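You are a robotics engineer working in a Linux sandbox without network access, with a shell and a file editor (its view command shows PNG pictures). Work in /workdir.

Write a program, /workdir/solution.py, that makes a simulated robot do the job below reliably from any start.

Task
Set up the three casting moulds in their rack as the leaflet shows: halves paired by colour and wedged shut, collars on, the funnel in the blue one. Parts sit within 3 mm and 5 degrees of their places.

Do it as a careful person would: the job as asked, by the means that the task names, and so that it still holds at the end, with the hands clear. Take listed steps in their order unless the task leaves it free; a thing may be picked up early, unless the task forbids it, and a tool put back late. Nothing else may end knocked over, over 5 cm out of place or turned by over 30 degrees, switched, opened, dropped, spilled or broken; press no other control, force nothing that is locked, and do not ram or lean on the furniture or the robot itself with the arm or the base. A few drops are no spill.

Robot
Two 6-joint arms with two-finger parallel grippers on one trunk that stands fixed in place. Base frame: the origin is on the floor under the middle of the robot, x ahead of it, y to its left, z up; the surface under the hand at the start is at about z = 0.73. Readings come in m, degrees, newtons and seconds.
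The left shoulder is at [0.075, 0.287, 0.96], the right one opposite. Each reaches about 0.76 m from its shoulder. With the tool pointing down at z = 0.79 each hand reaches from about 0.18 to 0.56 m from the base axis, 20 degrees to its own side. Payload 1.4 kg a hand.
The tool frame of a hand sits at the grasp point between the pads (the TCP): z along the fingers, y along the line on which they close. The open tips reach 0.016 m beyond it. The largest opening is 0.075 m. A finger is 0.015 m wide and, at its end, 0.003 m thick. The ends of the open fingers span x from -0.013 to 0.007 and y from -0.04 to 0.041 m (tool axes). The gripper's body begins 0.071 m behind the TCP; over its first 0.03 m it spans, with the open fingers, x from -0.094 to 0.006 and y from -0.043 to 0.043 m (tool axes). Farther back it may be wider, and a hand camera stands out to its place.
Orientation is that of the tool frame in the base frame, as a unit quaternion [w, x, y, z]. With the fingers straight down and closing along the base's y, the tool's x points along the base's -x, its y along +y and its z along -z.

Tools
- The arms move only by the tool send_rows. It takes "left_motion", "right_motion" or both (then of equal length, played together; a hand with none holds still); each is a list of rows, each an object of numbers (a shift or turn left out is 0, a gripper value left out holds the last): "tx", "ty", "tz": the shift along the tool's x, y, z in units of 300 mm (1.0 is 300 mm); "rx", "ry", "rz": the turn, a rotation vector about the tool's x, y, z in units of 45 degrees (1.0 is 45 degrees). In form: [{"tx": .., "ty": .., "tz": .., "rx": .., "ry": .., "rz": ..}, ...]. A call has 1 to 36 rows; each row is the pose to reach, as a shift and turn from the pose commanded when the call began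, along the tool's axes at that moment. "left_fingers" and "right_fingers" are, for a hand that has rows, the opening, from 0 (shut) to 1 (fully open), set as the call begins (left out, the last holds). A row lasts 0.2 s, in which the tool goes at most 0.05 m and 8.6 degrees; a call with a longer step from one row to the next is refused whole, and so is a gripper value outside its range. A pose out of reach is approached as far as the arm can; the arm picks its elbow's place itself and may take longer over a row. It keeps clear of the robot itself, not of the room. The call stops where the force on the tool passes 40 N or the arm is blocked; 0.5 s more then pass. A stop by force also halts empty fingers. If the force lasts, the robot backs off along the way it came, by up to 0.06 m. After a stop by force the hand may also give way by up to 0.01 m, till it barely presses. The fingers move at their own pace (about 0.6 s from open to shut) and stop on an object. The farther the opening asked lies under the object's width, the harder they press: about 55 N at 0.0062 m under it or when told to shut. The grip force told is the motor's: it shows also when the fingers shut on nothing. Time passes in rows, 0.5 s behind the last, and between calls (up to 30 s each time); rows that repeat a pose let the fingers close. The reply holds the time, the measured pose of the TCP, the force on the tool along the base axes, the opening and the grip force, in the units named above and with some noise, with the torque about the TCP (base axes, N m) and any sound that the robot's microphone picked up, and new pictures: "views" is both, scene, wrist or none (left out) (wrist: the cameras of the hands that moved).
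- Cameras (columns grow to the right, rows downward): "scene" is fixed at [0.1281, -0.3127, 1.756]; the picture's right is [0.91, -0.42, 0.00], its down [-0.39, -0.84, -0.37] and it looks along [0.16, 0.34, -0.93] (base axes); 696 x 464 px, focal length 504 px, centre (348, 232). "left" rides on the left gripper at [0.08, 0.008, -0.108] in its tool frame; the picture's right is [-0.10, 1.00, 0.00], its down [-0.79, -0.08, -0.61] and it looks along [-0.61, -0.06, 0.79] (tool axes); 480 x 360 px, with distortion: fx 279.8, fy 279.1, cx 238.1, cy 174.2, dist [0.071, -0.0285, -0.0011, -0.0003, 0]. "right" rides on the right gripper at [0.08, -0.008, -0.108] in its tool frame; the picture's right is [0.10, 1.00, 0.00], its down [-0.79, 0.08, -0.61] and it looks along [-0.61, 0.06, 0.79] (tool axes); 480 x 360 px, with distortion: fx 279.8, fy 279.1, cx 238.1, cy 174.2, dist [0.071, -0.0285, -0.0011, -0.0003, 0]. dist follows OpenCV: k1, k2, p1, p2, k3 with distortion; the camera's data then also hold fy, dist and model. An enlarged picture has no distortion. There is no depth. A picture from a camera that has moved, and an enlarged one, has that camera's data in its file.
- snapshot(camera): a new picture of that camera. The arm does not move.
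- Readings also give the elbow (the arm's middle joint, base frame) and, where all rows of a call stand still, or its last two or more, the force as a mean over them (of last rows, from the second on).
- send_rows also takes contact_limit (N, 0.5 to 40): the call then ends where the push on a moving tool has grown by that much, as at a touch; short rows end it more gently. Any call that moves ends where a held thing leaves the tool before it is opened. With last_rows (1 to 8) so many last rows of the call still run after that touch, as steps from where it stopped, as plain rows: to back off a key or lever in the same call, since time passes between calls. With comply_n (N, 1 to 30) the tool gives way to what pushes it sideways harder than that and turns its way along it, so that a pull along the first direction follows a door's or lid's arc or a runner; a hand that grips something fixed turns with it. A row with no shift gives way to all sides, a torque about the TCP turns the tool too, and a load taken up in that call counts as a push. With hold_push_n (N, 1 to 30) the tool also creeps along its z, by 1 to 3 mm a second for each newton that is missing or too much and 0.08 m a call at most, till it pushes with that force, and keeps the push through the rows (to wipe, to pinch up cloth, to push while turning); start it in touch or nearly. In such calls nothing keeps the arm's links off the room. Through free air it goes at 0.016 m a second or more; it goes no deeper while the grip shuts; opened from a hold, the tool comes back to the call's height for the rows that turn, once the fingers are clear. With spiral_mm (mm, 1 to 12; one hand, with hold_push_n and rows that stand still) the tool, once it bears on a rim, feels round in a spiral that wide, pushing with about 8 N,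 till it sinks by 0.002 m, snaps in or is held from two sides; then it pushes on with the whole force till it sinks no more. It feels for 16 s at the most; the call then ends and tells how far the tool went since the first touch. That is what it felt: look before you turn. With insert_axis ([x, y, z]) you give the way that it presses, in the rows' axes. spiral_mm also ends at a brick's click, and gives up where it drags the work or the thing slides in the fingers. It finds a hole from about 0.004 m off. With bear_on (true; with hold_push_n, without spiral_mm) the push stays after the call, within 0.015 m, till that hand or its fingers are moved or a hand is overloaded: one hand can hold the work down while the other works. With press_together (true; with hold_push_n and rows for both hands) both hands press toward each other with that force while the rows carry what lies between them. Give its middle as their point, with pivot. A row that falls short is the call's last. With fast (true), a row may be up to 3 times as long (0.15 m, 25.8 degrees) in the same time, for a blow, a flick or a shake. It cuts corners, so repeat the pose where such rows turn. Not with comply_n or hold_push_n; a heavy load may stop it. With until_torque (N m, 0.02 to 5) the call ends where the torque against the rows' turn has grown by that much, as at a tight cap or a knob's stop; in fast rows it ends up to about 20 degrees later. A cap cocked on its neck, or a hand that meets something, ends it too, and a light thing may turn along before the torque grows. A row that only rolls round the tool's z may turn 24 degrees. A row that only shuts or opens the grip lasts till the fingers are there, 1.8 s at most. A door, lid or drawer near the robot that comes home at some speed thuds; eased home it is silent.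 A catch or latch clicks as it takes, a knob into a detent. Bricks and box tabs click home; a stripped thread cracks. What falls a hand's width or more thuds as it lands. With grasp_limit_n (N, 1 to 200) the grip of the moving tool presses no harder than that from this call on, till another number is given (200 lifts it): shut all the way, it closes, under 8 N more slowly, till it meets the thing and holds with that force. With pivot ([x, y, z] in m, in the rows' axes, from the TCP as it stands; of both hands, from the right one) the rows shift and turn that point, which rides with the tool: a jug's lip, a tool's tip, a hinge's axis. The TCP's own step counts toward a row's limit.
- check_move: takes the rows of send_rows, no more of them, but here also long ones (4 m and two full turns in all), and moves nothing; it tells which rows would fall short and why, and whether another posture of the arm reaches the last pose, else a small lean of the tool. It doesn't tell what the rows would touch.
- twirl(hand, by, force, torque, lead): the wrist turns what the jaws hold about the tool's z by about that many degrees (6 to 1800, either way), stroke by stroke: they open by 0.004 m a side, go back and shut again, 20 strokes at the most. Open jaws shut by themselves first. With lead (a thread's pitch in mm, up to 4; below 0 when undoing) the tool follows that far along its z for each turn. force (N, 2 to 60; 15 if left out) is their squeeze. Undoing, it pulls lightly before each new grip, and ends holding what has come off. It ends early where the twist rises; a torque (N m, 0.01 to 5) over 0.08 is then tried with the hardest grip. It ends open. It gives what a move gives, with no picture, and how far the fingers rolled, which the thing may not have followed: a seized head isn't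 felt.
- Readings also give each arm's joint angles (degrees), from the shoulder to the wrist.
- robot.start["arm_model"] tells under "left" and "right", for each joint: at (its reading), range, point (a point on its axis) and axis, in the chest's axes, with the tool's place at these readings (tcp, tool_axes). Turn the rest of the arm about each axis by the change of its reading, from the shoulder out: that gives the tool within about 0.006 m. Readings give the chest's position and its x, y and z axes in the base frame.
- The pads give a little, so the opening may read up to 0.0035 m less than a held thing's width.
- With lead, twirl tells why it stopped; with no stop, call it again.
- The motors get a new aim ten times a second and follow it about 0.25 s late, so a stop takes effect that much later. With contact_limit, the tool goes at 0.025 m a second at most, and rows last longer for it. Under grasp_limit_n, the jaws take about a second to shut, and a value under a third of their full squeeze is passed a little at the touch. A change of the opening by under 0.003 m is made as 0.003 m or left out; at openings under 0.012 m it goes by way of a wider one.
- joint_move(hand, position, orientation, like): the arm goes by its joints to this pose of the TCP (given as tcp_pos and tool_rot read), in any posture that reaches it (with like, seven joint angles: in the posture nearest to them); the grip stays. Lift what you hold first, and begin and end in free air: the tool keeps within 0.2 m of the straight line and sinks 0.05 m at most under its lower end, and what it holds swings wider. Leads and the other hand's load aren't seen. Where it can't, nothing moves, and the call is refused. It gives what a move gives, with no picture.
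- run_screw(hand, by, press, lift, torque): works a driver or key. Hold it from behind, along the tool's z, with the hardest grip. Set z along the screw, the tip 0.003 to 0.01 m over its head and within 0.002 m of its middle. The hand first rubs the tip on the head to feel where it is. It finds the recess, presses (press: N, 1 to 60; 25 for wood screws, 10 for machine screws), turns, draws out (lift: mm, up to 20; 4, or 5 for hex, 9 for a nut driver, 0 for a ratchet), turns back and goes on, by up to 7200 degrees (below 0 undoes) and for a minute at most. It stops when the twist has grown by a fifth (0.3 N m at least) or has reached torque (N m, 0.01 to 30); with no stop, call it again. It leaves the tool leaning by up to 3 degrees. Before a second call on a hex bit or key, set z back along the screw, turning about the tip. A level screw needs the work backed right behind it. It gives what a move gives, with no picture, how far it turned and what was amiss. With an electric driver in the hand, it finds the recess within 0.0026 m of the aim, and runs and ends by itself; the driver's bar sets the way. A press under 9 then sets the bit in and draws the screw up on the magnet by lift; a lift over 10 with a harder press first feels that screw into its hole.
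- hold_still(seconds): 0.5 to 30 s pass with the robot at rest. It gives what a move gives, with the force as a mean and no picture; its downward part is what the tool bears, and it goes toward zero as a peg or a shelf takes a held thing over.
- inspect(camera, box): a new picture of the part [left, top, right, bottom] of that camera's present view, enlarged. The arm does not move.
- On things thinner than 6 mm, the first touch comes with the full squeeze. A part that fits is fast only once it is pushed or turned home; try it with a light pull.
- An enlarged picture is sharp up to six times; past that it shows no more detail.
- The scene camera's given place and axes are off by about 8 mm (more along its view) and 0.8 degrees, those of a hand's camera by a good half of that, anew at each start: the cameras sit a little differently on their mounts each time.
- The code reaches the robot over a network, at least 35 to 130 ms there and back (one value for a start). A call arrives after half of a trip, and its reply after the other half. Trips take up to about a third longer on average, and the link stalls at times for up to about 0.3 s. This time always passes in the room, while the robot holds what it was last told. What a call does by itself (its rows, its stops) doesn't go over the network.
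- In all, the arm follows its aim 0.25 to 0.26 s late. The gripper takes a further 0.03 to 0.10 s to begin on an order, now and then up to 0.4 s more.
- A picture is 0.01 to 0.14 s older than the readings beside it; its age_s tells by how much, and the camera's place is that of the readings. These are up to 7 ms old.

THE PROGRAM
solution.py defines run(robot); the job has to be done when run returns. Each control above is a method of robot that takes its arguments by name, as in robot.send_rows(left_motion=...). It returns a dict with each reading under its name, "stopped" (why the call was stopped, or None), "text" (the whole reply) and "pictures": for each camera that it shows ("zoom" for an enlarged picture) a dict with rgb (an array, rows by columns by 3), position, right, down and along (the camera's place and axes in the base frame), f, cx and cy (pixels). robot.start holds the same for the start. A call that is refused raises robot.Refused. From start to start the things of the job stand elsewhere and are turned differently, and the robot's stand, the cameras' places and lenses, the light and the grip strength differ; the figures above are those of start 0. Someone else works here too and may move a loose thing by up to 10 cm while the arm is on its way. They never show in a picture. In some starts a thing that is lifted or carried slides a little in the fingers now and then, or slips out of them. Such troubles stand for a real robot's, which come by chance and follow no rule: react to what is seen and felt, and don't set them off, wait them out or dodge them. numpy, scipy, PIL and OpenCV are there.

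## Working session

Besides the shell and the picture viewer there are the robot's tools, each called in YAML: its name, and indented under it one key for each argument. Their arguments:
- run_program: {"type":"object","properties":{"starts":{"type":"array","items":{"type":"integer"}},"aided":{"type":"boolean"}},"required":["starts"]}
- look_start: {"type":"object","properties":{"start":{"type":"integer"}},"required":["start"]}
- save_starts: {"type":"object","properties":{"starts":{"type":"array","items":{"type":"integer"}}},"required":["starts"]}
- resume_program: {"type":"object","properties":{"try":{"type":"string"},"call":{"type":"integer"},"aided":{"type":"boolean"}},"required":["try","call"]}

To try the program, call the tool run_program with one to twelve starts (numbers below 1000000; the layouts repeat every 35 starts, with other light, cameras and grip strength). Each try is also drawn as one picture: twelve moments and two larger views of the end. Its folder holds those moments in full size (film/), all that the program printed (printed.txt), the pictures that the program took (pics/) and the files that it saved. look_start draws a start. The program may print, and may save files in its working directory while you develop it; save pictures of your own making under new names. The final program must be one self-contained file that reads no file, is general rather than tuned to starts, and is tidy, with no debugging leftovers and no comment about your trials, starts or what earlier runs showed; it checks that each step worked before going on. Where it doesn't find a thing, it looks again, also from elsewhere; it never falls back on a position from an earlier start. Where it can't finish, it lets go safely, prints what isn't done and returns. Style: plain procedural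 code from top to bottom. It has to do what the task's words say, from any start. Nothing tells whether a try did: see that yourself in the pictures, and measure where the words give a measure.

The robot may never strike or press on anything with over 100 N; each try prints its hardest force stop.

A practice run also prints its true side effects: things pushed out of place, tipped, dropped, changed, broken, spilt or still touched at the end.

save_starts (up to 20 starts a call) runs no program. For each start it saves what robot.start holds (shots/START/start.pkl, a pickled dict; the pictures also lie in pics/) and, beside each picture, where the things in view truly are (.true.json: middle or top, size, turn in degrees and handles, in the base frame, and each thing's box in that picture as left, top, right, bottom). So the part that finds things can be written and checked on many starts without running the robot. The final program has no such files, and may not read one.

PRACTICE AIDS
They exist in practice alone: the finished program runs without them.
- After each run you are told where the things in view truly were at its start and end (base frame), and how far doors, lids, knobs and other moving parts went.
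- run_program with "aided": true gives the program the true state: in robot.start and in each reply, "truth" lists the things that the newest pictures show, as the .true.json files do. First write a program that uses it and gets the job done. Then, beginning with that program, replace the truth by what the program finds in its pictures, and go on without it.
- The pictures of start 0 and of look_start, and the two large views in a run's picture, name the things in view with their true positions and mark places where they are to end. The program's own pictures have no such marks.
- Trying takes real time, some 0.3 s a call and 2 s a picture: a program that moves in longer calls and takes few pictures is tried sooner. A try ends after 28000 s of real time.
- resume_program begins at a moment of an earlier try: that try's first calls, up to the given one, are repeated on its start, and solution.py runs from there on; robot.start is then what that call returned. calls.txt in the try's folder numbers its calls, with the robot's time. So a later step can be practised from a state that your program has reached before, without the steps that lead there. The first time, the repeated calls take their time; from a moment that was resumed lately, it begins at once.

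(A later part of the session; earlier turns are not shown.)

```bash
cd /workdir && cat src/p3_vision.py src/p4_motion.py
```

```text
# ---------------------------------------------------------------- pictures

NO_FIT = SimpleNamespace(score=0.0, support=0.0, weakest=0.0, tint=0.0, share=0.0, count=0)


def colour_maps(rgb):
    """How well each pixel fits each colour, from 0 to 1."""
    red, green, blue = np.moveaxis(np.log(rgb + 8), -1, 0)
    a, b, value = red - green, blue - green, rgb.max(-1)
    maps = np.zeros((10,) + value.shape, np.float32)
    strong = ramp(-b - a, 0.4, 0.7)
    maps[BLUE] = ramp(b, 0.25, 0.45)
    maps[GREEN] = strong * ramp(a, 0.12, 0.02)
    maps[YELLOW] = strong - maps[GREEN]
    maps[STRIPE] = maps[BLUE] + strong
    reddish = ramp(a + 0.8 * b, 0.08, 0.2)
    maps[RED] = reddish * np.maximum(ramp(a, 0.7, 0.9), ramp(a + 1.6 * b, 0.1, 0.25))
    maps[BROWN] = reddish * ramp(a, 1.15, 0.95)
    neutral = ramp(np.hypot(a - 0.03, b + 0.04), 0.3, 0.14)
    maps[WHITE] = neutral * ramp(value, 30, 70)
    maps[DARK] = neutral * ramp(value, 100, 50)
    maps[WOOD] = ramp(a - b, 0.15, 0.35) * (1 - strong) * (1 - reddish)
    return maps


def make_view(picture, camera, blockers=()):
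    smooth = cv2.GaussianBlur(picture["rgb"].astype(np.float32), (0, 0), 0.7)
    return SimpleNamespace(camera=camera, blockers=list(blockers), smooth=smooth, colours=colour_maps(smooth),
                           focal=np.array([picture["f"], picture.get("fy", picture["f"])]),
                           centre=np.array([picture["cx"], picture["cy"]]) - 0.5,
                           dist=np.array(picture.get("dist", np.zeros(5)), float),
                           size=np.array(smooth.shape[1::-1]), features=None)


def project(view, points):
    local = (points - view.camera[..., None, :3, 3]) @ view.camera[..., :3, :3]
    depth = np.maximum(local[..., 2], 1e-3)
    x, y = local[..., 0] / depth, local[..., 1] / depth
    k1, k2, p1, p2, _ = view.dist
    r = np.minimum(x * x + y * y, 1.3)
    gain = 1 + k1 * r + k2 * r * r
    bent = [x * gain + 2 * p1 * x * y + p2 * (r + 2 * x * x), y * gain + p1 * (r + 2 * y * y) + 2 * p2 * x * y]
    return np.stack(bent, -1) * view.focal + view.centre, depth


def in_frame(view, pixels, border=4):
    return ((pixels > border) & (pixels < view.size - 1 - border)).all(-1)


def point_on_level(view, pixel, z):
    """Where the ray through a pixel comes down to the height z."""
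    flat = (np.asarray(pixel, float) - view.centre) / view.focal
    flat = cv2.undistortPoints(flat.reshape(1, 1, 2), np.eye(3), view.dist).ravel()
    ray = view.camera[:3, :3] @ np.r_[flat, 1]
    return view.camera[:3, 3] + ray * (z - view.camera[2, 3]) / min(ray[2], -0.05)


def hidden(solids, points, eye):
    if not solids:
        return np.zeros(len(points), bool)
    planes = np.vstack([body.planes for body in solids])
    firsts = np.cumsum([0] + [len(body.planes) for body in solids[:-1]])
    outside = points @ planes[:, :3].T + planes[:, 3] + 0.0004
    rate = (eye - points) @ planes[:, :3].T + 1e-12
    enter = np.maximum.reduceat(np.where(rate < 0, -outside / rate, 0), firsts, 1)
    leave = np.minimum.reduceat(np.where(rate > 0, -outside / rate, 1), firsts, 1)
    return (np.maximum(enter, 0) < np.minimum(leave, 1)).any(1)


def in_the_way(view, solids, form, pose):
    """Those solids that lie near the line of sight to a shape."""
    eye, middle = view.camera[:3, 3], place_of(pose, form.middle)
    size, sight = length(form.corners - form.middle).max(), middle - eye
    near = []
    for body in solids:
        part = np.clip((body.middle - eye) @ sight / (sight @ sight), 0, 1)
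        if length(eye + part * sight - body.middle) < body.radius + size:
            near.append(body)
    return near


def edges_in_view(view, form, pose, blockers):
    """The edge points of a shape that show: places, pixels, left normals and the colours on both sides."""
    eye = place_of(inverse(pose), view.camera[:3, 3])
    edges = form.edges
    sight = unit(eye - edges[:, :3])
    left, right = (edges[:, 6:9] * sight).sum(1), (edges[:, 9:12] * sight).sum(1)
    clear = (np.maximum(left, right) > 0.12) & (np.minimum(abs(left), abs(right)) > 0.06)
    shows = np.where(edges[:, 14] > 0, left * right < 0, clear)
    if len(form.solids) > 1:
        shows[shows] = ~hidden(form.solids, edges[shows, :3], eye)
    edges, faces = edges[shows], np.c_[left, right][shows] > 0
    points = transform(pose, edges[:, :3])
    pixels = project(view, points)[0]
    keep = in_frame(view, pixels)
    keep[keep] = ~hidden(blockers, points[keep], view.camera[:3, 3])
    edges, faces, points, pixels = edges[keep], faces[keep], points[keep], pixels[keep]
    along = unit(project(view, points + edges[:, 3:6] @ pose[:3, :3].T * 1e-4)[0] - pixels)
    colours = edges[:, 12:14].astype(int)
    own = faces & (colours != PLAIN)
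    signs = np.where(own, 1.0, -0.5) * (np.where(own, colours, colours[:, ::-1]) != PLAIN)
    return SimpleNamespace(points=points, pixels=pixels, normals=along[:, ::-1] * (1, -1), share=len(points) / max(1, shows.sum()),
                           colours=np.where(own, colours, colours[:, ::-1]), signs=signs)


def colour_at(view, colours, pixels):
    spots = np.clip(np.rint(pixels).astype(int), 0, view.size - 1)
    return view.colours[colours, spots[..., 1], spots[..., 0]]


def match_edges(view, seen, reach):
    """For each edge point, the offset along its normal to the likeliest edge, and that edge's strength."""
    offsets = np.arange(-reach - 2, reach + 3)
    lines = seen.pixels[:, None] + offsets[:, None] * seen.normals[:, None]
    along = seen.normals[:, None, ::-1] * (1, -1)
    profile = sum(cv2.remap(view.smooth, (lines + step * along).astype(np.float32), None, cv2.INTER_LINEAR,
                            borderMode=cv2.BORDER_REPLICATE) for step in (-1.5, 0, 1.5)) / 3
    slope = length(profile[:, 2:] - profile[:, :-2]) / 2
    before, peak, after = slope[:, :-2], slope[:, 1:-1], slope[:, 2:]
    strength = ramp(peak / (profile[:, 2:-2].mean(-1) + 40), 0.012, 0.07) * ((peak >= before) & (peak > after))
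    fitting = (colour_at(view, seen.colours[:, :1], lines[:, 4:]) * seen.signs[:, :1]
               + colour_at(view, seen.colours[:, 1:], lines[:, :-4]) * seen.signs[:, 1:])
    merit = np.sqrt(strength) * (1.1 + fitting) * np.exp(-0.7 * (offsets[2:-2] / reach) ** 2)
    best = np.arange(len(merit)), merit.argmax(1)
    fine = 0.5 * (before[best] - after[best]) / np.minimum(before[best] - 2 * peak[best] + after[best], -1e-6)
    return offsets[2:-2][best[1]] + np.clip(fine, -1, 1), strength[best]


def belief(angles, shifts, frame=np.eye(4)):
    """Information matrix for a pose that is known to within these degrees and metres along a frame's axes."""
    axes = np.kron(np.eye(2), frame[:3, :3])
    return axes @ np.diag(1 / np.r_[np.radians(angles), shifts] ** 2) @ axes.T


def fit_shape(view, form, pose, prior, blockers=(), reaches=(8, 5, 3, 2, 2), expected=None):
    """Moves a shape until its edges lie on those of the picture; prior ties it to the expected pose."""
    expected = pose if expected is None else expected
    blockers = in_the_way(view, view.blockers + list(blockers), form, pose)
    for reach in reaches:
        seen = edges_in_view(view, form, pose, blockers)
        if len(seen.points) < 12:
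            return NO_FIT
        offsets, strength = match_edges(view, seen, reach)
        middle = place_of(pose, form.middle)
        local = transform(inverse(view.camera), seen.points)
        scaled = seen.normals * view.focal / local[:, 2:]
        slope = np.c_[scaled, -(scaled * local[:, :2]).sum(1) / local[:, 2]] @ view.camera[:3, :3].T
        jacobian = np.c_[np.cross(seen.points - middle, slope), slope]
        drift = change_between(expected, pose, form.middle)
        step, noise = np.zeros(6), max(1.0, reach / 2)
        for spread in (1.0, 0.5, 0.3, 0.3, 0.3):
            weight = np.sqrt(strength) / (1 + ((offsets - jacobian @ step) / (spread * reach)) ** 2) ** 2 / noise ** 2
            information = (jacobian.T * weight) @ jacobian
            step = np.linalg.solve(information + prior, (jacobian.T * weight) @ offsets - prior @ drift)
        pose = nudged(pose, form.middle, step)
    backing = np.sqrt(strength) * np.exp(-((offsets - jacobian @ step) / 0.9) ** 2)
    facing = (seen.normals @ turn("z", np.arange(0, 180, 15))[:, :2, 0].T) ** 4
    support, weakest = backing.mean(), (backing @ facing / (facing.sum(0) + 0.5)).min()
    sides = seen.pixels[:, None] + seen.normals[:, None] * np.array([[2.0], [-2.0]])
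    own = seen.signs > 0
    tints = [colour_at(view, colour, sides[own & (seen.colours == colour)]).mean() for colour in np.unique(seen.colours[own])
             if (own & (seen.colours == colour)).sum() > 5]
    tint = np.mean(tints) if tints else 0.0
    return SimpleNamespace(pose=pose, score=support * min(1.0, 0.25 + tint), support=support, weakest=weakest, tint=tint,
                           share=seen.share, count=len(seen.points), information=information, seen=seen)


def evidence(fit):
    """Ranks rival fits: of two equally good ones, the one that explains more edges wins."""
    return (fit.score - 0.4) * fit.count if fit.count else -99.0


def feature_maps(view):
    """The colour maps followed by maps of edges in eight directions, all widened for a coarse search."""
    if view.features is None:
        light = view.smooth.mean(-1) + 40
        dx, dy = (cv2.Sobel(view.smooth, -1, i, 1 - i, scale=0.125) for i in (1, 0))
        xx, xy, yy = (dx * dx).sum(-1), (dx * dy).sum(-1), (dy * dy).sum(-1)
        strength = ramp(np.sqrt(xx + yy) / light, 0.02, 0.09)
        direction = np.arctan2(2 * xy, xx - yy)
        edges = [cv2.dilate((strength * ramp(np.cos(direction - k * np.pi / 4), 0.3, 0.85)).astype(np.float32), np.ones((2, 2)), anchor=(0, 0))
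                 for k in range(8)]
        view.features = np.stack([cv2.copyMakeBorder(cv2.GaussianBlur(layer, (0, 0), 1.2), *[64] * 4, cv2.BORDER_CONSTANT)
                                  for layer in list(view.colours) + edges])
    return view.features


def slide_shape(view, form, poses, reach, blockers=(), stride=3):
    """Slides each pose over the picture by up to reach pixels; gives merits and poses, the best first."""
    features = feature_maps(view)
    _, rows, columns = features.shape
    steps = np.arange(-(min(reach, 57) // stride), min(reach, 57) // stride + 1) * stride
    slides = np.stack(np.meshgrid(steps, steps), -1).reshape(-1, 2).astype(int)
    blockers, found = in_the_way(view, view.blockers + list(blockers), form, poses[0]), []
    for pose in poses:
        seen = edges_in_view(view, form, pose, blockers)
        if len(seen.points) < 15 or seen.share < 0.2:
            continue
        some = np.linspace(0, len(seen.points) - 1, min(len(seen.points), len(form.edges) // 6 + 20)).astype(int)
        pixels, normals = seen.pixels[some], seen.normals[some]
        direction = np.rint(np.arctan2(normals[:, 1], normals[:, 0]) * 8 / np.pi).astype(int) % 8
        layers = np.r_[10 + direction, seen.colours[some].T.ravel()]
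        signs = seen.signs[some].T.ravel()
        weights = np.r_[np.ones(len(some)), 0.5 * signs] / (len(some) + 0.5 * signs[signs > 0].sum() + 6)
        spots = np.rint(np.r_[pixels, pixels + 2.5 * normals, pixels - 2.5 * normals]).astype(int) + 64
        index = (layers * rows + spots[:, 1]) * columns + spots[:, 0]
        merits = weights @ features.ravel()[index[:, None] + slides @ (1, columns)]
        depth = project(view, seen.points)[1].mean()
        move = view.camera[:3, :2] @ (slides[merits.argmax()] / view.focal * depth)
        found.append((merits.max(), shift(*move) @ pose))
    return sorted(found, key=lambda item: -item[0])


def blobs(mask, smallest):
    """Middle and area of each patch of a mask, the largest first."""
    count, _, stats, middles = cv2.connectedComponentsWithStats(mask.astype(np.uint8))
    return sorted([(middles[i], stats[i, 4]) for i in range(1, count) if stats[i, 4] >= smallest], key=lambda item: -item[1])


def outline_mask(view, solids, grow):
    mask = np.zeros(view.size[::-1], np.uint8)
    for body in solids:
        pixels, depth = project(view, body.corners)
        if (depth > 0.01).sum() > 2:
            cv2.fillConvexPoly(mask, cv2.convexHull(np.clip(pixels[depth > 0.01], -3000, 3000).astype(np.int32)), 1)
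    return cv2.dilate(mask, np.ones((2 * grow + 1, 2 * grow + 1))) > 0


def find_shape(view, form, poses, reach, prior, blockers=(), tries=3, expected=None):
    """The best fit that comes of sliding these poses over the picture."""
    starts = slide_shape(view, form, poses, reach, blockers)[:tries]
    fits = [fit_shape(view, form, pose, prior, blockers, expected=expected) for _, pose in starts]
    return max(fits, key=evidence, default=NO_FIT)


# ---------------------------------------------------------------- moving the arms
# Plans are made in true joint angles.  They differ from the readings by an error that is
# learnt from the pictures, and the readings trail the aim by the joints' friction.

FRICTION = np.array([0.2, 0.6, 0.3, 0.2, 0.3, 0.3])
PLAY = np.array([0.16, 0.04, 0.03, 0.04, 0.03, 0.05])
STIFFNESS = np.array([100.0, 100, 100, 100, 100, 100])
WEIGHTS = {"half": 1.7, "wedge": 0.2, "collar": 0.3, "funnel": 0.2}


class Trouble(Exception):
    """A step did not go as planned."""


def sag(q):
    """How far the links bend down at the joints, which grows with the lever of the gripper's weight."""
    slopes = np.radians(np.cumsum(q[..., 1:4], -1))
    wrist = 0.14 * np.sin(slopes[..., 2])
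    elbow = wrist + 0.25 * np.sin(slopes[..., 1] - 0.24)
    shoulder = elbow + 0.264 * np.sin(slopes[..., 0])
    return np.stack([0 * wrist, 1.5 * (shoulder - 0.3), 1.5 * (elbow - 0.25), 2.5 * wrist, 0 * wrist, 0 * wrist], -1)


def joints_now(hand):
    return S.read[hand] + sag(S.read[hand]) + S.play[hand] + S.offset[hand]


def tool_now(hand):
    return tool_at(hand, joints_now(hand))


def held_by(hand):
    return S.held if S.held and S.held.hand == hand else None


def as_read(hand, q):
    return q - sag(q) - S.offset[hand]


def take_readings(reply):
    S.reply = reply  # dbg
    for hand in SIDE:
        w, x, y, z = reply[hand + "_tool_rot"]
        tool = shift(*reply[hand + "_tcp_pos"])
        tool[:3, :3] = Rotation.from_quat([x, y, z, w]).as_matrix()
        q = joints_for(hand, tool)
        q = q if np.isfinite(q).all() else np.delete(np.array(reply[hand + "_joint angles"], float), 2)
        S.play[hand] = np.clip(S.play.get(hand, 0) + S.read.get(hand, q) - q, -PLAY, PLAY)
        S.read[hand] = q
        S.opening[hand] = reply[hand + "_opening"]
    if S.held:
        S.held.pose = tool_now(S.held.hand) @ S.held.grip


def send(hand, aims, step=0.04, **options):
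    """Leads the arm through these joint aims in rows no longer than step; a stop on the way is a Trouble."""
    path, previous = [], S.aim[hand]
    for aim in aims:
        tools = tool_at(hand, np.linspace(previous, aim, 25))
        moves = to_vector(inverse(tools[:-1]) @ tools[1:])
        count = 24 * max(length(moves[:, 3:]).max() / step, np.degrees(length(moves[:, :3]).max()) / min(8.0, 400 * step))
        path += list(np.linspace(previous, aim, int(count) + 2)[1:])
        previous = aim
    while path:
        part, path = np.array(path[:36]), path[36:]
        moves = to_vector(inverse(tool_at(hand, S.aim[hand])) @ tool_at(hand, part))
        rows = [dict(zip(("rx", "ry", "rz", "tx", "ty", "tz"), map(float, move / np.repeat((np.pi / 4, 0.3), 3)))) for move in moves]
        reply = S.robot.send_rows(**{hand + "_motion": rows}, **options)
        take_readings(reply)
        S.aim[hand] = part[-1]
        if reply["stopped"] or "out of reach" in reply["text"]:
            S.aim[hand], S.aim_known[hand] = S.read[hand], False
            raise Trouble(f"the {hand} arm stopped short ({reply['stopped'] or 'out of reach'})")


def wind_up(hand, q, force):
    """How far the aim must lead the soft joints for the tool to exert a force."""
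    levers = (tool_at(hand, q[..., None, :] + 0.01 * np.eye(6)) - tool_at(hand, q)[..., None, :, :])[..., :3, 3] / np.radians(0.01)
    return np.degrees(levers @ force / STIFFNESS)


def aim_for(hand, q, coming_from, force=(0, 0, 0)):
    """The aim that brings the joints to rest at q, against their friction and the load, pushing with a force."""
    weight = WEIGHTS[S.held.kind] if held_by(hand) else 0.0
    lead = wind_up(hand, q, np.add(force, (0, 0, weight)))
    return as_read(hand, q) + lead + (FRICTION + PLAY) * np.clip((q - coming_from) / 0.15, -1, 1)


def glide(hand, tool, step=0.02, force=(0, 0, 0)):
    """Moves the tool along a straight line, and at its end pushes with a force."""
    start = tool_now(hand)
    move = to_vector(inverse(start) @ tool)
    parts = np.linspace(0, 1, 2 + int(length(move[3:]) / 0.018))
    path = joints_for(hand, np.array([start @ from_vector(move * part) for part in parts]))
    if joint_room(as_read(hand, path[1:])).min() < 0:
        raise Trouble(f"the {hand} arm cannot follow a straight line here")
    send(hand, [*aim_for(hand, path[1:-1], path[:-2]), aim_for(hand, path[-1], path[-2], force)], step)
    _note("glide", hand, tool)  # dbg


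def relax(hand):
    """Takes the tension out of the joints without moving them."""
    send(hand, [S.read[hand]], 0.008)


def set_fingers(hand, opening, **options):
    send(hand, [S.aim[hand]] * 4, **{hand + "_fingers": float(np.clip(opening / OPEN, 0, 1))}, **options)


# ---------------------------------------------------------------- keeping clear

def solids_of(things):
    return [moved_solid(thing.pose, body) for thing in things for body in SHAPES[thing.kind].solids]


def surroundings(*but):
    return solids_of([thing for thing in [S.bench, S.leaflet] + S.parts if thing and not any(thing is x for x in but)])


def obstacles(*but):
    zones = [moved_solid(S.bench.pose, zone) for zone in ([TABLE] if S.leaflet else [TABLE, LEAFLET_ZONE])]
    return TRUNK + zones + surroundings(*but)


def ball_gaps(centres, radii, solids, enough=0.03):
    """For each set of balls, its distance from the nearest solid, counted up to enough."""
    flat, sizes = centres.reshape(-1, 3), np.broadcast_to(radii, centres.shape[:-1]).ravel()
    gaps = np.full(len(flat), enough)
    low, high = flat.T - sizes - enough, flat.T + sizes + enough
    for body in solids:
        least, most = body.corners.min(0), body.corners.max(0)
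        near = np.flatnonzero((low[2] < most[2]) & (low[1] < most[1]) & (high[1] > least[1]))
        near = near[(low[0, near] < most[0]) & (high[0, near] > least[0]) & (high[2, near] > least[2])]
        beyond = (flat[near] @ body.planes[:, :3].T + body.planes[:, 3]).max(1, initial=-1.0) - sizes[near]
        gaps[near] = np.minimum(gaps[near], beyond)
    return gaps.reshape(centres.shape[:-1]).min(-1)


@lru_cache(None)
def outer_points(kind):
    """Points on and between the corners of a part, to stand for it among obstacles."""
    corners = SHAPES[kind].corners[::1 if len(SHAPES[kind].corners) < 10 else 5]
    pairs = np.triu_indices(len(corners))
    return np.unique(((corners[pairs[0]] + corners[pairs[1]]) / 2).round(3), axis=0)


def arm_gaps(hand, q, opening, solids, load=None):
    """The room left round the arm at each posture; load holds the points of a carried part in the tool frame."""
    _, fore, wrist, tool = link_poses(hand, q)
    balls = hand_balls(opening)
    if load is not None:
        balls = np.vstack([balls, np.c_[load, np.zeros(len(load))]])
    groups = ((tool, balls), (wrist, WRIST_BALLS), (fore, FORE_BALLS))
    centres = np.concatenate([transform(pose, group[:, :3]) for pose, group in groups], -2)
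    return ball_gaps(centres, np.concatenate([group[:, 3] for _, group in groups]), solids)


def joint_distance(a, b):
    return length((a - b) * (1, 1, 1, 0.6, 0.6, 0.3))


def leg_is_clear(hand, a, b, opening, solids, load):
    """Whether the arm keeps its distance from a to b; near the ends it may be as close as it is there."""
    path = np.linspace(a, b, 3 + int(joint_distance(a, b) / 2))
    tips = tool_at(hand, path)[:, :3, 3]
    for group, enough in (([moved_solid(S.bench.pose, LOOSE_ZONE)], 0.01), (solids, 0.02)):
        gaps = arm_gaps(hand, path, opening, group, load)
        wanted = np.minimum(gaps[0] + 0.2 * length(tips - tips[0]), gaps[-1] + 0.2 * length(tips - tips[-1]))
        if (gaps < np.minimum(wanted, enough) - 0.002).any():
            return False
    return True


def find_route(hand, start, goal, opening, solids, load):
    """The shortest chain of postures that leads to the goal clear of everything, or None."""
    if leg_is_clear(hand, start, goal, opening, solids, load):
        return [goal]
    ends = tool_at(hand, np.array([start, goal]))
    raised = joints_for(hand, shift(z=np.array([0.03, 0.06, 0.1, 0.15]))[:, None] @ ends).reshape(-1, 6)
    between = start + S.random.rand(80, 1).round(1) * (goal - start) + S.random.randn(80, 6) * (10, 12, 12, 10, 8, 15) - (0, 12, 0, 0, 0, 0)
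    ways = np.vstack([raised, between, OVERVIEW])
    ways = ways[joint_room(as_read(hand, ways)) > 2]
    nodes = np.vstack([start, goal, ways[arm_gaps(hand, ways, opening, solids, load) > 0.02]])
    queue, done = [(0.0, 0.0, [0])], set()
    while queue:
        _, cost, chain = heapq.heappop(queue)
        last = chain[-1]
        if last in done or (last and not leg_is_clear(hand, nodes[chain[-2]], nodes[last], opening, solids, load)):
            continue
        if last == 1:
            return list(nodes[chain[1:]])
        done.add(last)
        for i in set(range(len(nodes))) - done:
            so_far = cost + joint_distance(nodes[last], nodes[i]) + 3
            heapq.heappush(queue, (so_far + 1.3 * joint_distance(nodes[i], nodes[1]), so_far, chain + [i]))
    return None


def regain_aim(hand):
    """After a stop the commanded pose is known only roughly; a move to an absolute pose settles it."""
    tool = tool_at(hand, S.aim[hand])
    x, y, z, w = Rotation.from_matrix(tool[:3, :3]).as_quat().tolist()
    try:
        take_readings(S.robot.joint_move(hand=hand, position=tool[:3, 3].tolist(), orientation=[w, x, y, z],
                                         like=np.insert(S.aim[hand], 2, 0).tolist()))
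    except S.robot.Refused:
        return
    S.aim_known[hand] = True


def travel(hand, goal, opening=None):
    """Brings an arm to a posture through free air, after the other arm has made way."""
    if goal is not PARKED and joint_distance(joints_now(OTHER[hand]), PARKED) > 15:
        travel(OTHER[hand], PARKED)
    start, held = joints_now(hand), held_by(hand)
    load = transform(held.grip, outer_points(held.kind)) if held else None
    route = find_route(hand, start, goal, max(S.opening[hand], opening or 0), obstacles(held), load)
    if route is None:
        raise Trouble(f"no clear way for the {hand} arm")
    before = ([start] + route)[-2]
    last_aim = aim_for(hand, goal, before)
    corners = [as_read(hand, q) for q in route[:-1] for _ in range(2)]
    near_goal = last_aim + (before - goal) * min(0.3, 2 / (joint_distance(before, goal) + 1e-6))
    fingers = {hand + "_fingers": min(1.0, opening / OPEN)} if opening is not None else {}
    send(hand, corners + [near_goal, last_aim, last_aim], 0.03 if held else 0.045, **fingers)
    if not S.aim_known[hand]:
        regain_aim(hand)
```

```bash
cd /workdir && cat src/p5_seeing.py
```

```text
# ---------------------------------------------------------------- finding the bench, calibrating

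def on_bench(pose):
    return inverse(S.bench.pose) @ pose


def middle_of(thing):
    return place_of(thing.pose, SHAPES[thing.kind].middle)


def hand_view(hand, picture):
    tool = tool_now(hand)
    own = [moved_solid(tool, body) for body in hand_solids(S.opening[hand])]
    view = make_view(picture, tool @ S.mount[hand], own + TRUNK)
    view.hand, view.tool, view.bench = hand, tool, None
    if held_by(hand):
        S.held.pose = tool @ S.held.grip
    return view


def calibrate_mount(hand, picture):
    """Finds where the camera sits on the hand from the outline of the open fingers."""
    nominal, fingers = camera_mount(hand), finger_outline()
    view = make_view(picture, nominal)
    starts = slide_shape(view, fingers, shift(*np.outer(nominal[:3, 2], np.arange(-0.014, 0.015, 0.002))), 33, stride=2)
    fits = [fit_shape(view, fingers, pose, belief([0.4] * 3, [0.005] * 3), reaches=(12, 8, 5, 3, 2, 2), expected=np.eye(4))
            for _, pose in starts[:6]]
    best = max(fits, key=lambda fit: fit.support, default=NO_FIT)
    if best.support > S.mount_support[hand]:
        S.mount[hand], S.mount_support[hand] = inverse(best.pose) @ nominal, best.support


def search_bench(view):
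    """Looks for the rack anywhere in a picture, starting from pairs of its colour patches."""
    level = S.table + 0.012
    spots = [(y, point_on_level(view, pixel, level + 0.062)) for colour, y in SLOTS.items()
             for pixel, _ in blobs(view.colours[colour] > 0.6, 25)[:8]]
    poses = []
    for y1, first in spots:
        for y2, second in spots:
            if y1 > y2 and abs(length(first - second) / (y1 - y2) - 1) < 0.15:
                yaw = np.degrees(np.arctan2(*(first - second)[1::-1])) - 90
                poses += [shift(*first) @ turn("z", yaw + extra) @ shift(0.047, -y1, -0.062) for extra in (-4, 0, 4)]
    if not poses:
        return NO_FIT
    return find_shape(view, SHAPES["bench"], np.array(poses), 24, belief([3] * 3, [0.015] * 3), tries=6)


def fit_bench(view):
    """The bench as it appears in a picture; the search is wide while the arm is not calibrated."""
    form, pose, blockers = SHAPES["bench"], S.bench.pose, surroundings(S.bench)
    if sum(sighting.hand == view.hand for sighting in S.sightings) >= 3:
        fit = find_shape(view, form, pose[None], 9, belief([0.5] * 3, [0.003] * 3), blockers, expected=pose)
        if fit.support > 0.5 or fit.count < 200:
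            return fit
    poses = np.array([shift(z=z) @ pose @ turn("z", yaw) for yaw in range(-4, 5, 2) for z in (-0.008, 0, 0.008)])
    return find_shape(view, form, poses, 48, belief([3] * 3, [0.015] * 3), blockers, expected=pose)


def calibration_misfit(x, bench):
    """Weighted errors of all sightings of the bench, for joint offsets x[:12] and a bench moved by x[12:]."""
    middle, errors = SHAPES["bench"].middle, [x / np.repeat((2.5, 10, 0.05), (12, 1, 3))]
    bench = bench @ shift(*x[13:]) @ turn("z", x[12])
    for offset, hand in zip((x[:6], x[6:12]), SIDE):
        own = [sighting for sighting in S.sightings if sighting.hand == hand]
        if own:
            q, seen, weights = (np.array([getattr(sighting, name) for sighting in own]) for name in ("q", "bench", "weight"))
            seen = tool_at(hand, q + offset) @ S.mount[hand] @ seen
            error = np.c_[to_vector(seen @ inverse(bench))[:, :3], place_of(seen, middle) - place_of(bench, middle)]
            errors.append((weights @ error[..., None]).ravel())
    return np.concatenate(errors + [[(bench[2, 3] + TABLE_Z - S.table) / 0.004]])


def calibrate_arms(view, fit):
    """Adds a sighting of the bench, then refits the joint offsets and the place of the bench to all of them."""
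    lever = np.eye(6)
    lever[3:, :3] = np.cross(np.eye(3), place_of(fit.pose, SHAPES["bench"].middle) - view.camera[:3, 3]).T
    spread = 4 * np.linalg.inv(fit.information) + lever @ np.linalg.inv(belief([0.15] * 3, [0.0008] * 3)) @ lever.T
    S.sightings.append(SimpleNamespace(hand=view.hand, q=joints_now(view.hand) - S.offset[view.hand],
                                       bench=inverse(view.camera) @ fit.pose, weight=np.linalg.inv(np.linalg.cholesky(spread))))
    x = np.r_[S.offset["left"], S.offset["right"], np.zeros(4)]
    for _ in range(3):
        error = calibration_misfit(x, S.bench.pose)
        slope = np.array([calibration_misfit(x + step, S.bench.pose) - error for step in np.eye(16) * 1e-5]).T / 1e-5
        weight = 1 / (1 + (error / 3) ** 2) ** 0.5
        x = x - np.linalg.solve((slope.T * weight) @ slope, (slope.T * weight) @ error)
    S.offset = {"left": x[:6], "right": x[6:12]}
    bench = S.bench.pose @ shift(*x[13:]) @ turn("z", x[12])
    for thing in filter(None, S.parts + [S.leaflet]):
        thing.pose = bench @ on_bench(thing.pose)
    S.bench.pose = bench


def take_view(hand, picture):
    """Turns a picture into a view; view.bench is the bench as it appears there, if it does."""
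    view = hand_view(hand, picture)
    fit = fit_bench(view) if S.bench else search_bench(view)
    if fit.support > 0.5 and fit.tint > 0.6 and fit.count > (100 if S.bench else 200):
        if S.bench is None:
            S.bench = SimpleNamespace(kind="bench", pose=shift(*fit.pose[:2, 3], S.table - TABLE_Z) @ turn("z", heading(fit.pose)))
        seen = inverse(view.camera) @ fit.pose
        calibrate_arms(view, fit)
        view = hand_view(hand, picture)
        view.bench = view.camera @ seen
    return view


# ---------------------------------------------------------------- finding the parts

GROUNDS = [(FLOOR_Z, (-0.03, BACK_X, -0.15, 0.15)), (0.0, BOARD), (TABLE_Z, (-9, 9, -9, 9))]
LEVEL, LEANING = belief((0.5, 0.5, 20), (0.02, 0.02, 0.001)), belief([15] * 3, [0.015] * 3)
ARM_ERROR = np.linalg.inv(belief([0.5] * 3, [0.0015] * 3))


def resting(view, form, pose):
    """The pose moved along its line of sight until it rests in the rack, on the board or on the table."""
    sight = place_of(pose, form.middle) - view.camera[:3, 3]
    for level, (x0, x1, y0, y1) in GROUNDS:
        drop = S.bench.pose[2, 3] + level - transform(pose, form.corners)[:, 2].min()
        moved = shift(*sight * drop / min(sight[2], -0.02)) @ pose
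        x, y, _ = place_of(on_bench(moved), form.middle)
        if x0 < x < x1 and y0 < y < y1:
            break
    return moved


def search_leaflet(view):
    """Keeps the best fit of the leaflet so far, and counts the views that agree on it."""
    form, blockers = SHAPES["leaflet"], surroundings(S.leaflet)
    poses = [S.bench.pose @ shift(x, y, TABLE_Z) @ turn("z", yaw)
             for x in (0.14, 0.19) for y in np.arange(-0.16, 0.17, 0.04) for yaw in range(-12, 13, 4)]
    fits = [fit_shape(view, form, resting(view, form, pose), LEVEL, blockers, (12, 8, 5, 3, 2))
            for _, pose in slide_shape(view, form, np.array(poses), 21, blockers)[:6]]
    fit = max(fits, key=evidence, default=NO_FIT)
    if fit.score > 0.65 and fit.count > 45 and np.linalg.inv(fit.information + LEVEL)[3:, 3:].trace() < 0.004 ** 2:
        same = S.leaflet and length(fit.pose[:3, 3] - S.leaflet.pose[:3, 3]) < 0.012
        if not S.leaflet or evidence(fit) > S.leaflet.evidence:
            S.leaflet = SimpleNamespace(kind="leaflet", pose=fit.pose, evidence=evidence(fit), sure=same)
        S.leaflet.sure = S.leaflet.sure or same


def search_part(view, kind, pixel, blockers):
    """Tries every way in which a part can lie near a pixel; gives the best fit and the belief behind it."""
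    form, found = SHAPES[kind], []
    for rest in form.rests:
        spot = point_on_level(view, pixel, S.bench.pose[2, 3] + 1.6 * place_of(rest, form.middle)[2])
        scale = view.focal[0] / length(spot - view.camera[:3, 3])
        reach = int(0.8 * length(form.corners - form.middle).max() * scale)
        poses = shift(*spot[:2], S.bench.pose[2, 3]) @ turn("z", np.arange(0, 360, 12)) @ rest
        if form.axial and abs(rest[2, 2]) > 0.99:
            poses = shift(z=np.array([-0.012, 0, 0.012])) @ poses[0]
        found += slide_shape(view, form, poses, reach, blockers, max(2, round(2e-3 * scale)))[:3]
    starts = [pose for _, pose in sorted(found, key=lambda item: -item[0])[:7]]
    level = max([fit_shape(view, form, resting(view, form, pose), LEVEL, blockers) for pose in starts], key=evidence, default=NO_FIT)
    if 0.3 < level.score < 0.72:
        leaning = max([fit_shape(view, form, pose, LEANING, blockers, (10, 8, 5, 5, 3, 2, 2)) for pose in starts], key=evidence)
        if leaning.score > level.score + 0.13 and evidence(leaning) > evidence(level):
            return leaning, LEANING, kind
    return level, LEVEL, kind


def clues(view):
    """Masks of the pixels that may belong to a part, with the kinds of part that they suggest."""
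    palest = view.smooth.min(-1)
    width = int(0.075 * view.focal[0] / (view.camera[2, 3] - S.table)) | 1
    ground = cv2.morphologyEx(palest, cv2.MORPH_OPEN, np.ones((width, width)))
    return [(view.colours[STRIPE] > 0.6, ["half"]), (view.colours[RED] > 0.6, ["funnel", "wedge"]),
            (view.colours[BROWN] > 0.6, ["wedge"]), ((view.colours[WHITE] > 0.5) & (palest > 1.22 * ground + 8), ["collar", "half"])]


def is_clear_fit(fit):
    return fit.score > 0.53 and fit.weakest > 0.42 and fit.share > 0.5 and evidence(fit) > 8


def note_sighting(view, part, fit):
    """Records where a part was seen from, and the colour of its stripe."""
    part.misses, part.seen_in, part.fit = 0, view.number, fit
    if is_clear_fit(fit) and all(length(eye - view.camera[:3, 3]) > 0.06 for eye in part.eyes):
        part.eyes.append(view.camera[:3, 3])
    inside = (fit.seen.colours[:, 0] == STRIPE) & (fit.seen.signs[:, 0] > 0)
    pixels = fit.seen.pixels[inside] + 1.5 * fit.seen.normals[inside]
    for colour in SLOTS:
        part.votes[colour] += colour_at(view, colour, pixels).sum()


def can_rest(kind, pose):
    return any(abs(pose[2, 2] - rest[2, 2]) < 0.05 if SHAPES[kind].axial else pose[2, :3] @ rest[2, :3] > 0.998
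               for rest in SHAPES[kind].rests)


def new_part(kind, fit, prior):
    """merits tell how the part's look-alike poses compare with this one; spread is the pose's covariance."""
    merits = np.array([0.0 if can_rest(kind, fit.pose @ twin) or not can_rest(kind, fit.pose) else -99 for twin in SHAPES[kind].twins])
    spread = np.linalg.inv(prior + np.linalg.inv(9 * np.linalg.inv(fit.information + np.eye(6)) + ARM_ERROR))
    return SimpleNamespace(kind=kind, pose=fit.pose, spread=spread, merits=merits, eyes=[], votes=dict.fromkeys(SLOTS, 0.0),
                           step=None, checks=0)


def overlaps(part, solids):
    middle = SHAPES[part.kind].middle
    core = transform(part.pose, middle + 0.7 * (outer_points(part.kind) - middle))
    return ball_gaps(core, 0.0, solids) < -0.001


def find_new_parts(view):
    """Explains the coloured patches that no known part accounts for well."""
    shaky = [part for part in S.parts if not part.step and (part.misses or (part.seen_in == view.number and part.fit.score < 0.58))]
    labels = [moved_solid(S.bench.pose, prism(rectangle(-0.056, -0.04, 0.031, 0.062), y - 0.025, y + 0.025)) for y in SLOTS.values()]
    known = outline_mask(view, view.blockers + surroundings(S.bench, *shaky) + labels, 3)
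    for mask, kinds in clues(view):
        for pixel, area in blobs(cv2.erode((mask & ~known).astype(np.uint8), np.ones((2, 2))), 12)[:10]:
            spot = point_on_level(view, pixel, S.bench.pose[2, 3] + 0.03)
            x, y, _ = place_of(inverse(S.bench.pose), spot)
            distance = length(spot - view.camera[:3, 3])
            on_table = -0.3 < x < (0.32 if S.leaflet else BOARD[1]) and abs(y) < 0.56 and distance < 0.65
            if known[int(pixel[1]), int(pixel[0])] or not on_table or not 0.006 < np.sqrt(area) * distance / view.focal[0] < 0.12:
                continue
            solids = surroundings(*shaky)
            fit, prior, kind = max([search_part(view, kind, pixel, solids) for kind in kinds], key=lambda item: evidence(item[0]))
            if not is_clear_fit(fit) or (prior is LEANING and fit.score < 0.62):
                continue
            part = new_part(kind, fit, prior)
            rivals = [other for other in shaky if overlaps(part, solids_of([other]))]
            if overlaps(part, solids) or any(not other.misses and evidence(other.fit) + 6 > evidence(fit) for other in rivals):
                continue
            note_sighting(view, part, fit)
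            forget(*rivals)
            S.parts.append(part)
            known |= outline_mask(view, solids_of([part]), 3)


def refit(view, part, expected, spread, reach=9):
    form, prior, blockers = SHAPES[part.kind], np.linalg.inv(spread), surroundings(part)
    starts = [expected] + [pose for _, pose in slide_shape(view, form, expected[None], reach, blockers, 2)]
    return max([fit_shape(view, form, pose, prior, blockers, (6, 4, 3, 2, 2), expected) for pose in starts], key=evidence)


def in_rack(part):
    x, y, _ = place_of(on_bench(part.pose), SHAPES[part.kind].middle)
    return abs(x) < 0.06 and abs(y) < 0.16


def track(view, part):
    """Updates a known part from a view, as a Kalman filter does, and drops it when it is plainly gone."""
    form = SHAPES[part.kind]
    drift = view.bench @ inverse(S.bench.pose) if view.bench is not None and in_rack(part) else np.eye(4)
    seen = edges_in_view(view, form, drift @ part.pose, in_the_way(view, view.blockers + surroundings(part), form, part.pose))
    if len(seen.points) < 20 or seen.share < (0.2 if part.step else 0.45) or length(middle_of(part) - view.camera[:3, 3]) > 0.6:
        return
    spread = part.spread + np.diag(np.r_[0, 0, np.radians(2), 0.0015, 0.0015, 0] ** 2)
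    fits = [refit(view, part, drift @ part.pose @ twin, spread + ARM_ERROR) if merit > -40 else NO_FIT
            for twin, merit in zip(form.twins, part.merits)]
    best = 0
    if any(is_clear_fit(fit) for fit in fits):
        part.merits += [max(evidence(fit), 0) for fit in fits]
        best = part.merits.argmax()
        part.merits = part.merits[np.arange(len(fits)) ^ best] - part.merits[best]
        part.pose = part.pose @ form.twins[best]
    fit = fits[best]
    _tracked(view, part, fit, seen)  # dbg
    if fit.score > 0.35 if part.step else fit.score > 0.45 and fit.weakest > 0.25:
        change = change_between(part.pose, inverse(drift) @ fit.pose, form.middle)
        part.pose = nudged(part.pose, form.middle, spread @ np.linalg.solve(spread + ARM_ERROR, change))
        noise = ARM_ERROR + 9 * np.linalg.inv(fit.information + np.eye(6))
        part.spread = spread - spread @ np.linalg.solve(spread + noise, spread)
        note_sighting(view, part, fit)
    else:
        part.misses += 2 if fit.score < 0.3 and seen.share > 0.7 else 1
        if part.misses >= min(len(part.eyes), 2) and not part.step:
            forget(part)


def forget(*parts):
    S.parts = [part for part in S.parts if not any(part is other for other in parts)]


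def fit_held(view):
    """Measures how the part sits between the fingers; it may have slid or swung there."""
    part, form = S.held, SHAPES[S.held.kind]
    fit = refit(view, part, part.pose, np.linalg.inv(belief((1.5, 3, 1.5), (0.003, 0.001, 0.003), view.tool)), 12)
    if fit.score < 0.55:
        poses = view.tool @ turn("y", np.arange(-60, 61, 6))[:, None] @ shift(z=np.array([0, 0.008])) @ part.grip
        prior = belief((4, 10, 4), (0.008, 0.0015, 0.008), view.tool)
        fit = max(fit, find_shape(view, form, poses.reshape(-1, 4, 4), 30, prior, surroundings(part), 5), key=evidence)
    _held(view, fit)  # dbg
    if fit.score > 0.4:
        part.pose, part.grip, part.seen_in = fit.pose, inverse(view.tool) @ fit.pose, view.number


def look(hand, picture=None):
    """Takes a picture with a hand's camera and updates all that it shows."""
    picture = picture or S.robot.snapshot(camera=hand)["pictures"][hand]
    if S.mount_support[hand] < 0.9 and S.opening[hand] > OPEN - 0.001 and not S.held:
        calibrate_mount(hand, picture)
    view = S.last_view[hand] = take_view(hand, picture)
    view.number = S.views = S.views + 1
    if held_by(hand):
        fit_held(view)
    if S.bench:
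        if not (S.leaflet and S.leaflet.sure):
            search_leaflet(view)
        for part in sorted(S.parts, key=lambda part: length(middle_of(part) - view.camera[:3, 3])):
            if part is not S.held:
                track(view, part)
        if not S.held:
            find_new_parts(view)
    return view


# ---------------------------------------------------------------- looking around

CELLS = np.array([(x, y, 0.012) for x in np.arange(-0.24, 0.29, 0.025) for y in np.arange(-0.5, 0.51, 0.025)])


def would_show(hand, tool, points, solids):
    """How well a hand's camera would show each point from a tool pose, from 0 to 1."""
    view = SimpleNamespace(**{**vars(S.last_view[hand]), "camera": tool @ S.mount[hand]})
    pixels, depth = project(view, points)
    shows = in_frame(view, pixels, 35) & (depth > 0.05)
    fingers = np.zeros(len(points), bool)
    fingers[shows] = S.finger_mask[hand][pixels[shows, 1].astype(int), pixels[shows, 0].astype(int)]
    shows &= ~fingers
    shows[shows] = ~hidden(solids, points[shows], view.camera[:3, 3])
    return shows * ramp(length(points - view.camera[:3, 3]), 0.65, 0.3)


def look_at(points, weights, hands=tuple(SIDE), distances=(0.24, 0.45), solids=None):
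    """Looks from the posture that shows the most of these weighted points; tells how well each showed."""
    options, count = [], 500
    solids = TRUNK + surroundings() if solids is None else solids
    for hand in hands:
        draw = S.random.uniform
        targets = points[S.random.choice(len(points), count, p=weights / weights.sum())]
        tools = turn("z", draw(-150, 150, count)) @ turn("y", draw(-55, 25, count) * draw(0, 1, count)) @ turn("x", draw(-20, 20, count)) @ DOWN
        cameras = tools @ S.mount[hand]
        sights = cameras[:, :3, :3] @ unit(np.array([0, -0.33, 1]))
        tools[:, :3, 3] = targets - sights * draw(*distances, (count, 1)) - cameras[:, :3, 3]
        q = joints_for(hand, tools)
        q = q[(joint_room(as_read(hand, q)) > 6) & (sights[:, 2] < -0.45) & (abs(place_of(on_bench(tools), (0, 0, 0))[:, 1]) < 0.45)]
        q = q[arm_gaps(hand, q, OPEN, obstacles() + [moved_solid(S.bench.pose, LOOSE_ZONE)]) > 0.025] if len(q) else q
        for posture in q[:40]:
            shown = would_show(hand, tool_at(hand, posture), points, solids)
            options.append((shown @ weights / (200 + joint_distance(posture, joints_now(hand))), hand, posture, shown))
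    for gain, hand, posture, shown in sorted(options, key=lambda option: -option[0])[:3]:
        try:
            travel(hand, posture, OPEN)
        except Trouble as trouble:
            print(trouble)
            continue
        look(hand)
        return shown
    return np.zeros(len(points))


def look_at_part(part):
    """Looks at a part from close by, and from another side than before."""
    points = transform(part.pose, outer_points(part.kind)) + (0, 0, 0.002)
    look_at(points, np.ones(len(points)), distances=(0.2, 0.33), solids=TRUNK + surroundings(part))


def colour_of(half):
    colour = max(half.votes, key=half.votes.get)
    return colour if half.votes[colour] > max(12, 0.6 * sum(half.votes.values())) else None


def is_sure(part):
    if part.step:
        return True
    return len(part.eyes) >= 2 and part.merits[1:].max(initial=-99) < (-20 if part.checks < 4 else 1)


def is_complete(kind):
    return sum(part.kind == kind and is_sure(part) for part in S.parts) >= COUNTS[kind]


def survey(kinds, near=None, limit=24):
    """Looks over the board, first round the point near, until all parts of these kinds are known for sure."""
    interest = np.where((abs(CELLS[:, 1]) < BOARD[3]) & (CELLS[:, 0] > BOARD[0]) & (CELLS[:, 0] < BOARD[1]), 1.0, 0.3)
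    if near is not None:
        interest *= 1 + 30 * (length((transform(S.bench.pose, CELLS) - near)[:, :2]) < 0.13)
    for _ in range(limit):
        missing = [kind for kind in kinds if not is_complete(kind)]
        doubtful = [part for part in S.parts if part.kind in missing and not is_sure(part) and part.checks < 4]
        if not missing:
            return
        if doubtful:
            doubtful[0].checks += 1
            look_at_part(doubtful[0])
        else:
            interest *= 1 - 0.9 * look_at(transform(S.bench.pose, CELLS), interest)


def get_bearings():
    """Finds the bench and the leaflet, and calibrates both arms on the bench."""
    for hand in SIDE:
        look(hand, S.robot.start["pictures"][hand])
    for swing in (0, -25, 15, -50):
        for hand in SIDE:
            send(hand, [OVERVIEW + (swing, 0, 0, 0, 0, swing)] * 2)
            view = look(hand)
            S.finger_mask[hand] = outline_mask(view, view.blockers[:-len(TRUNK)], 20)
            send(hand, [OVERVIEW])
        if S.bench:
            break
    else:
        raise Trouble("the rack was not found")
    rack = [(x, y, 0.075) for x in (-0.05, 0.05) for y in (-0.15, 0, 0.15)]
    sheet = [(x, y, z) for x, z in ((0.14, 0.01), (0.2, 0.12)) for y in np.arange(-0.35, 0.36, 0.05)]
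    for hand in SIDE:
        for _ in range(6):
            if sum(sighting.hand == hand for sighting in S.sightings) < 4:
                look_at(transform(S.bench.pose, rack), np.ones(len(rack)), [hand])
        for _ in range(3):
            if not (S.leaflet and S.leaflet.sure):
                look_at(transform(S.bench.pose, sheet), np.ones(len(sheet)), [hand], (0.35, 0.6), TRUNK)
```

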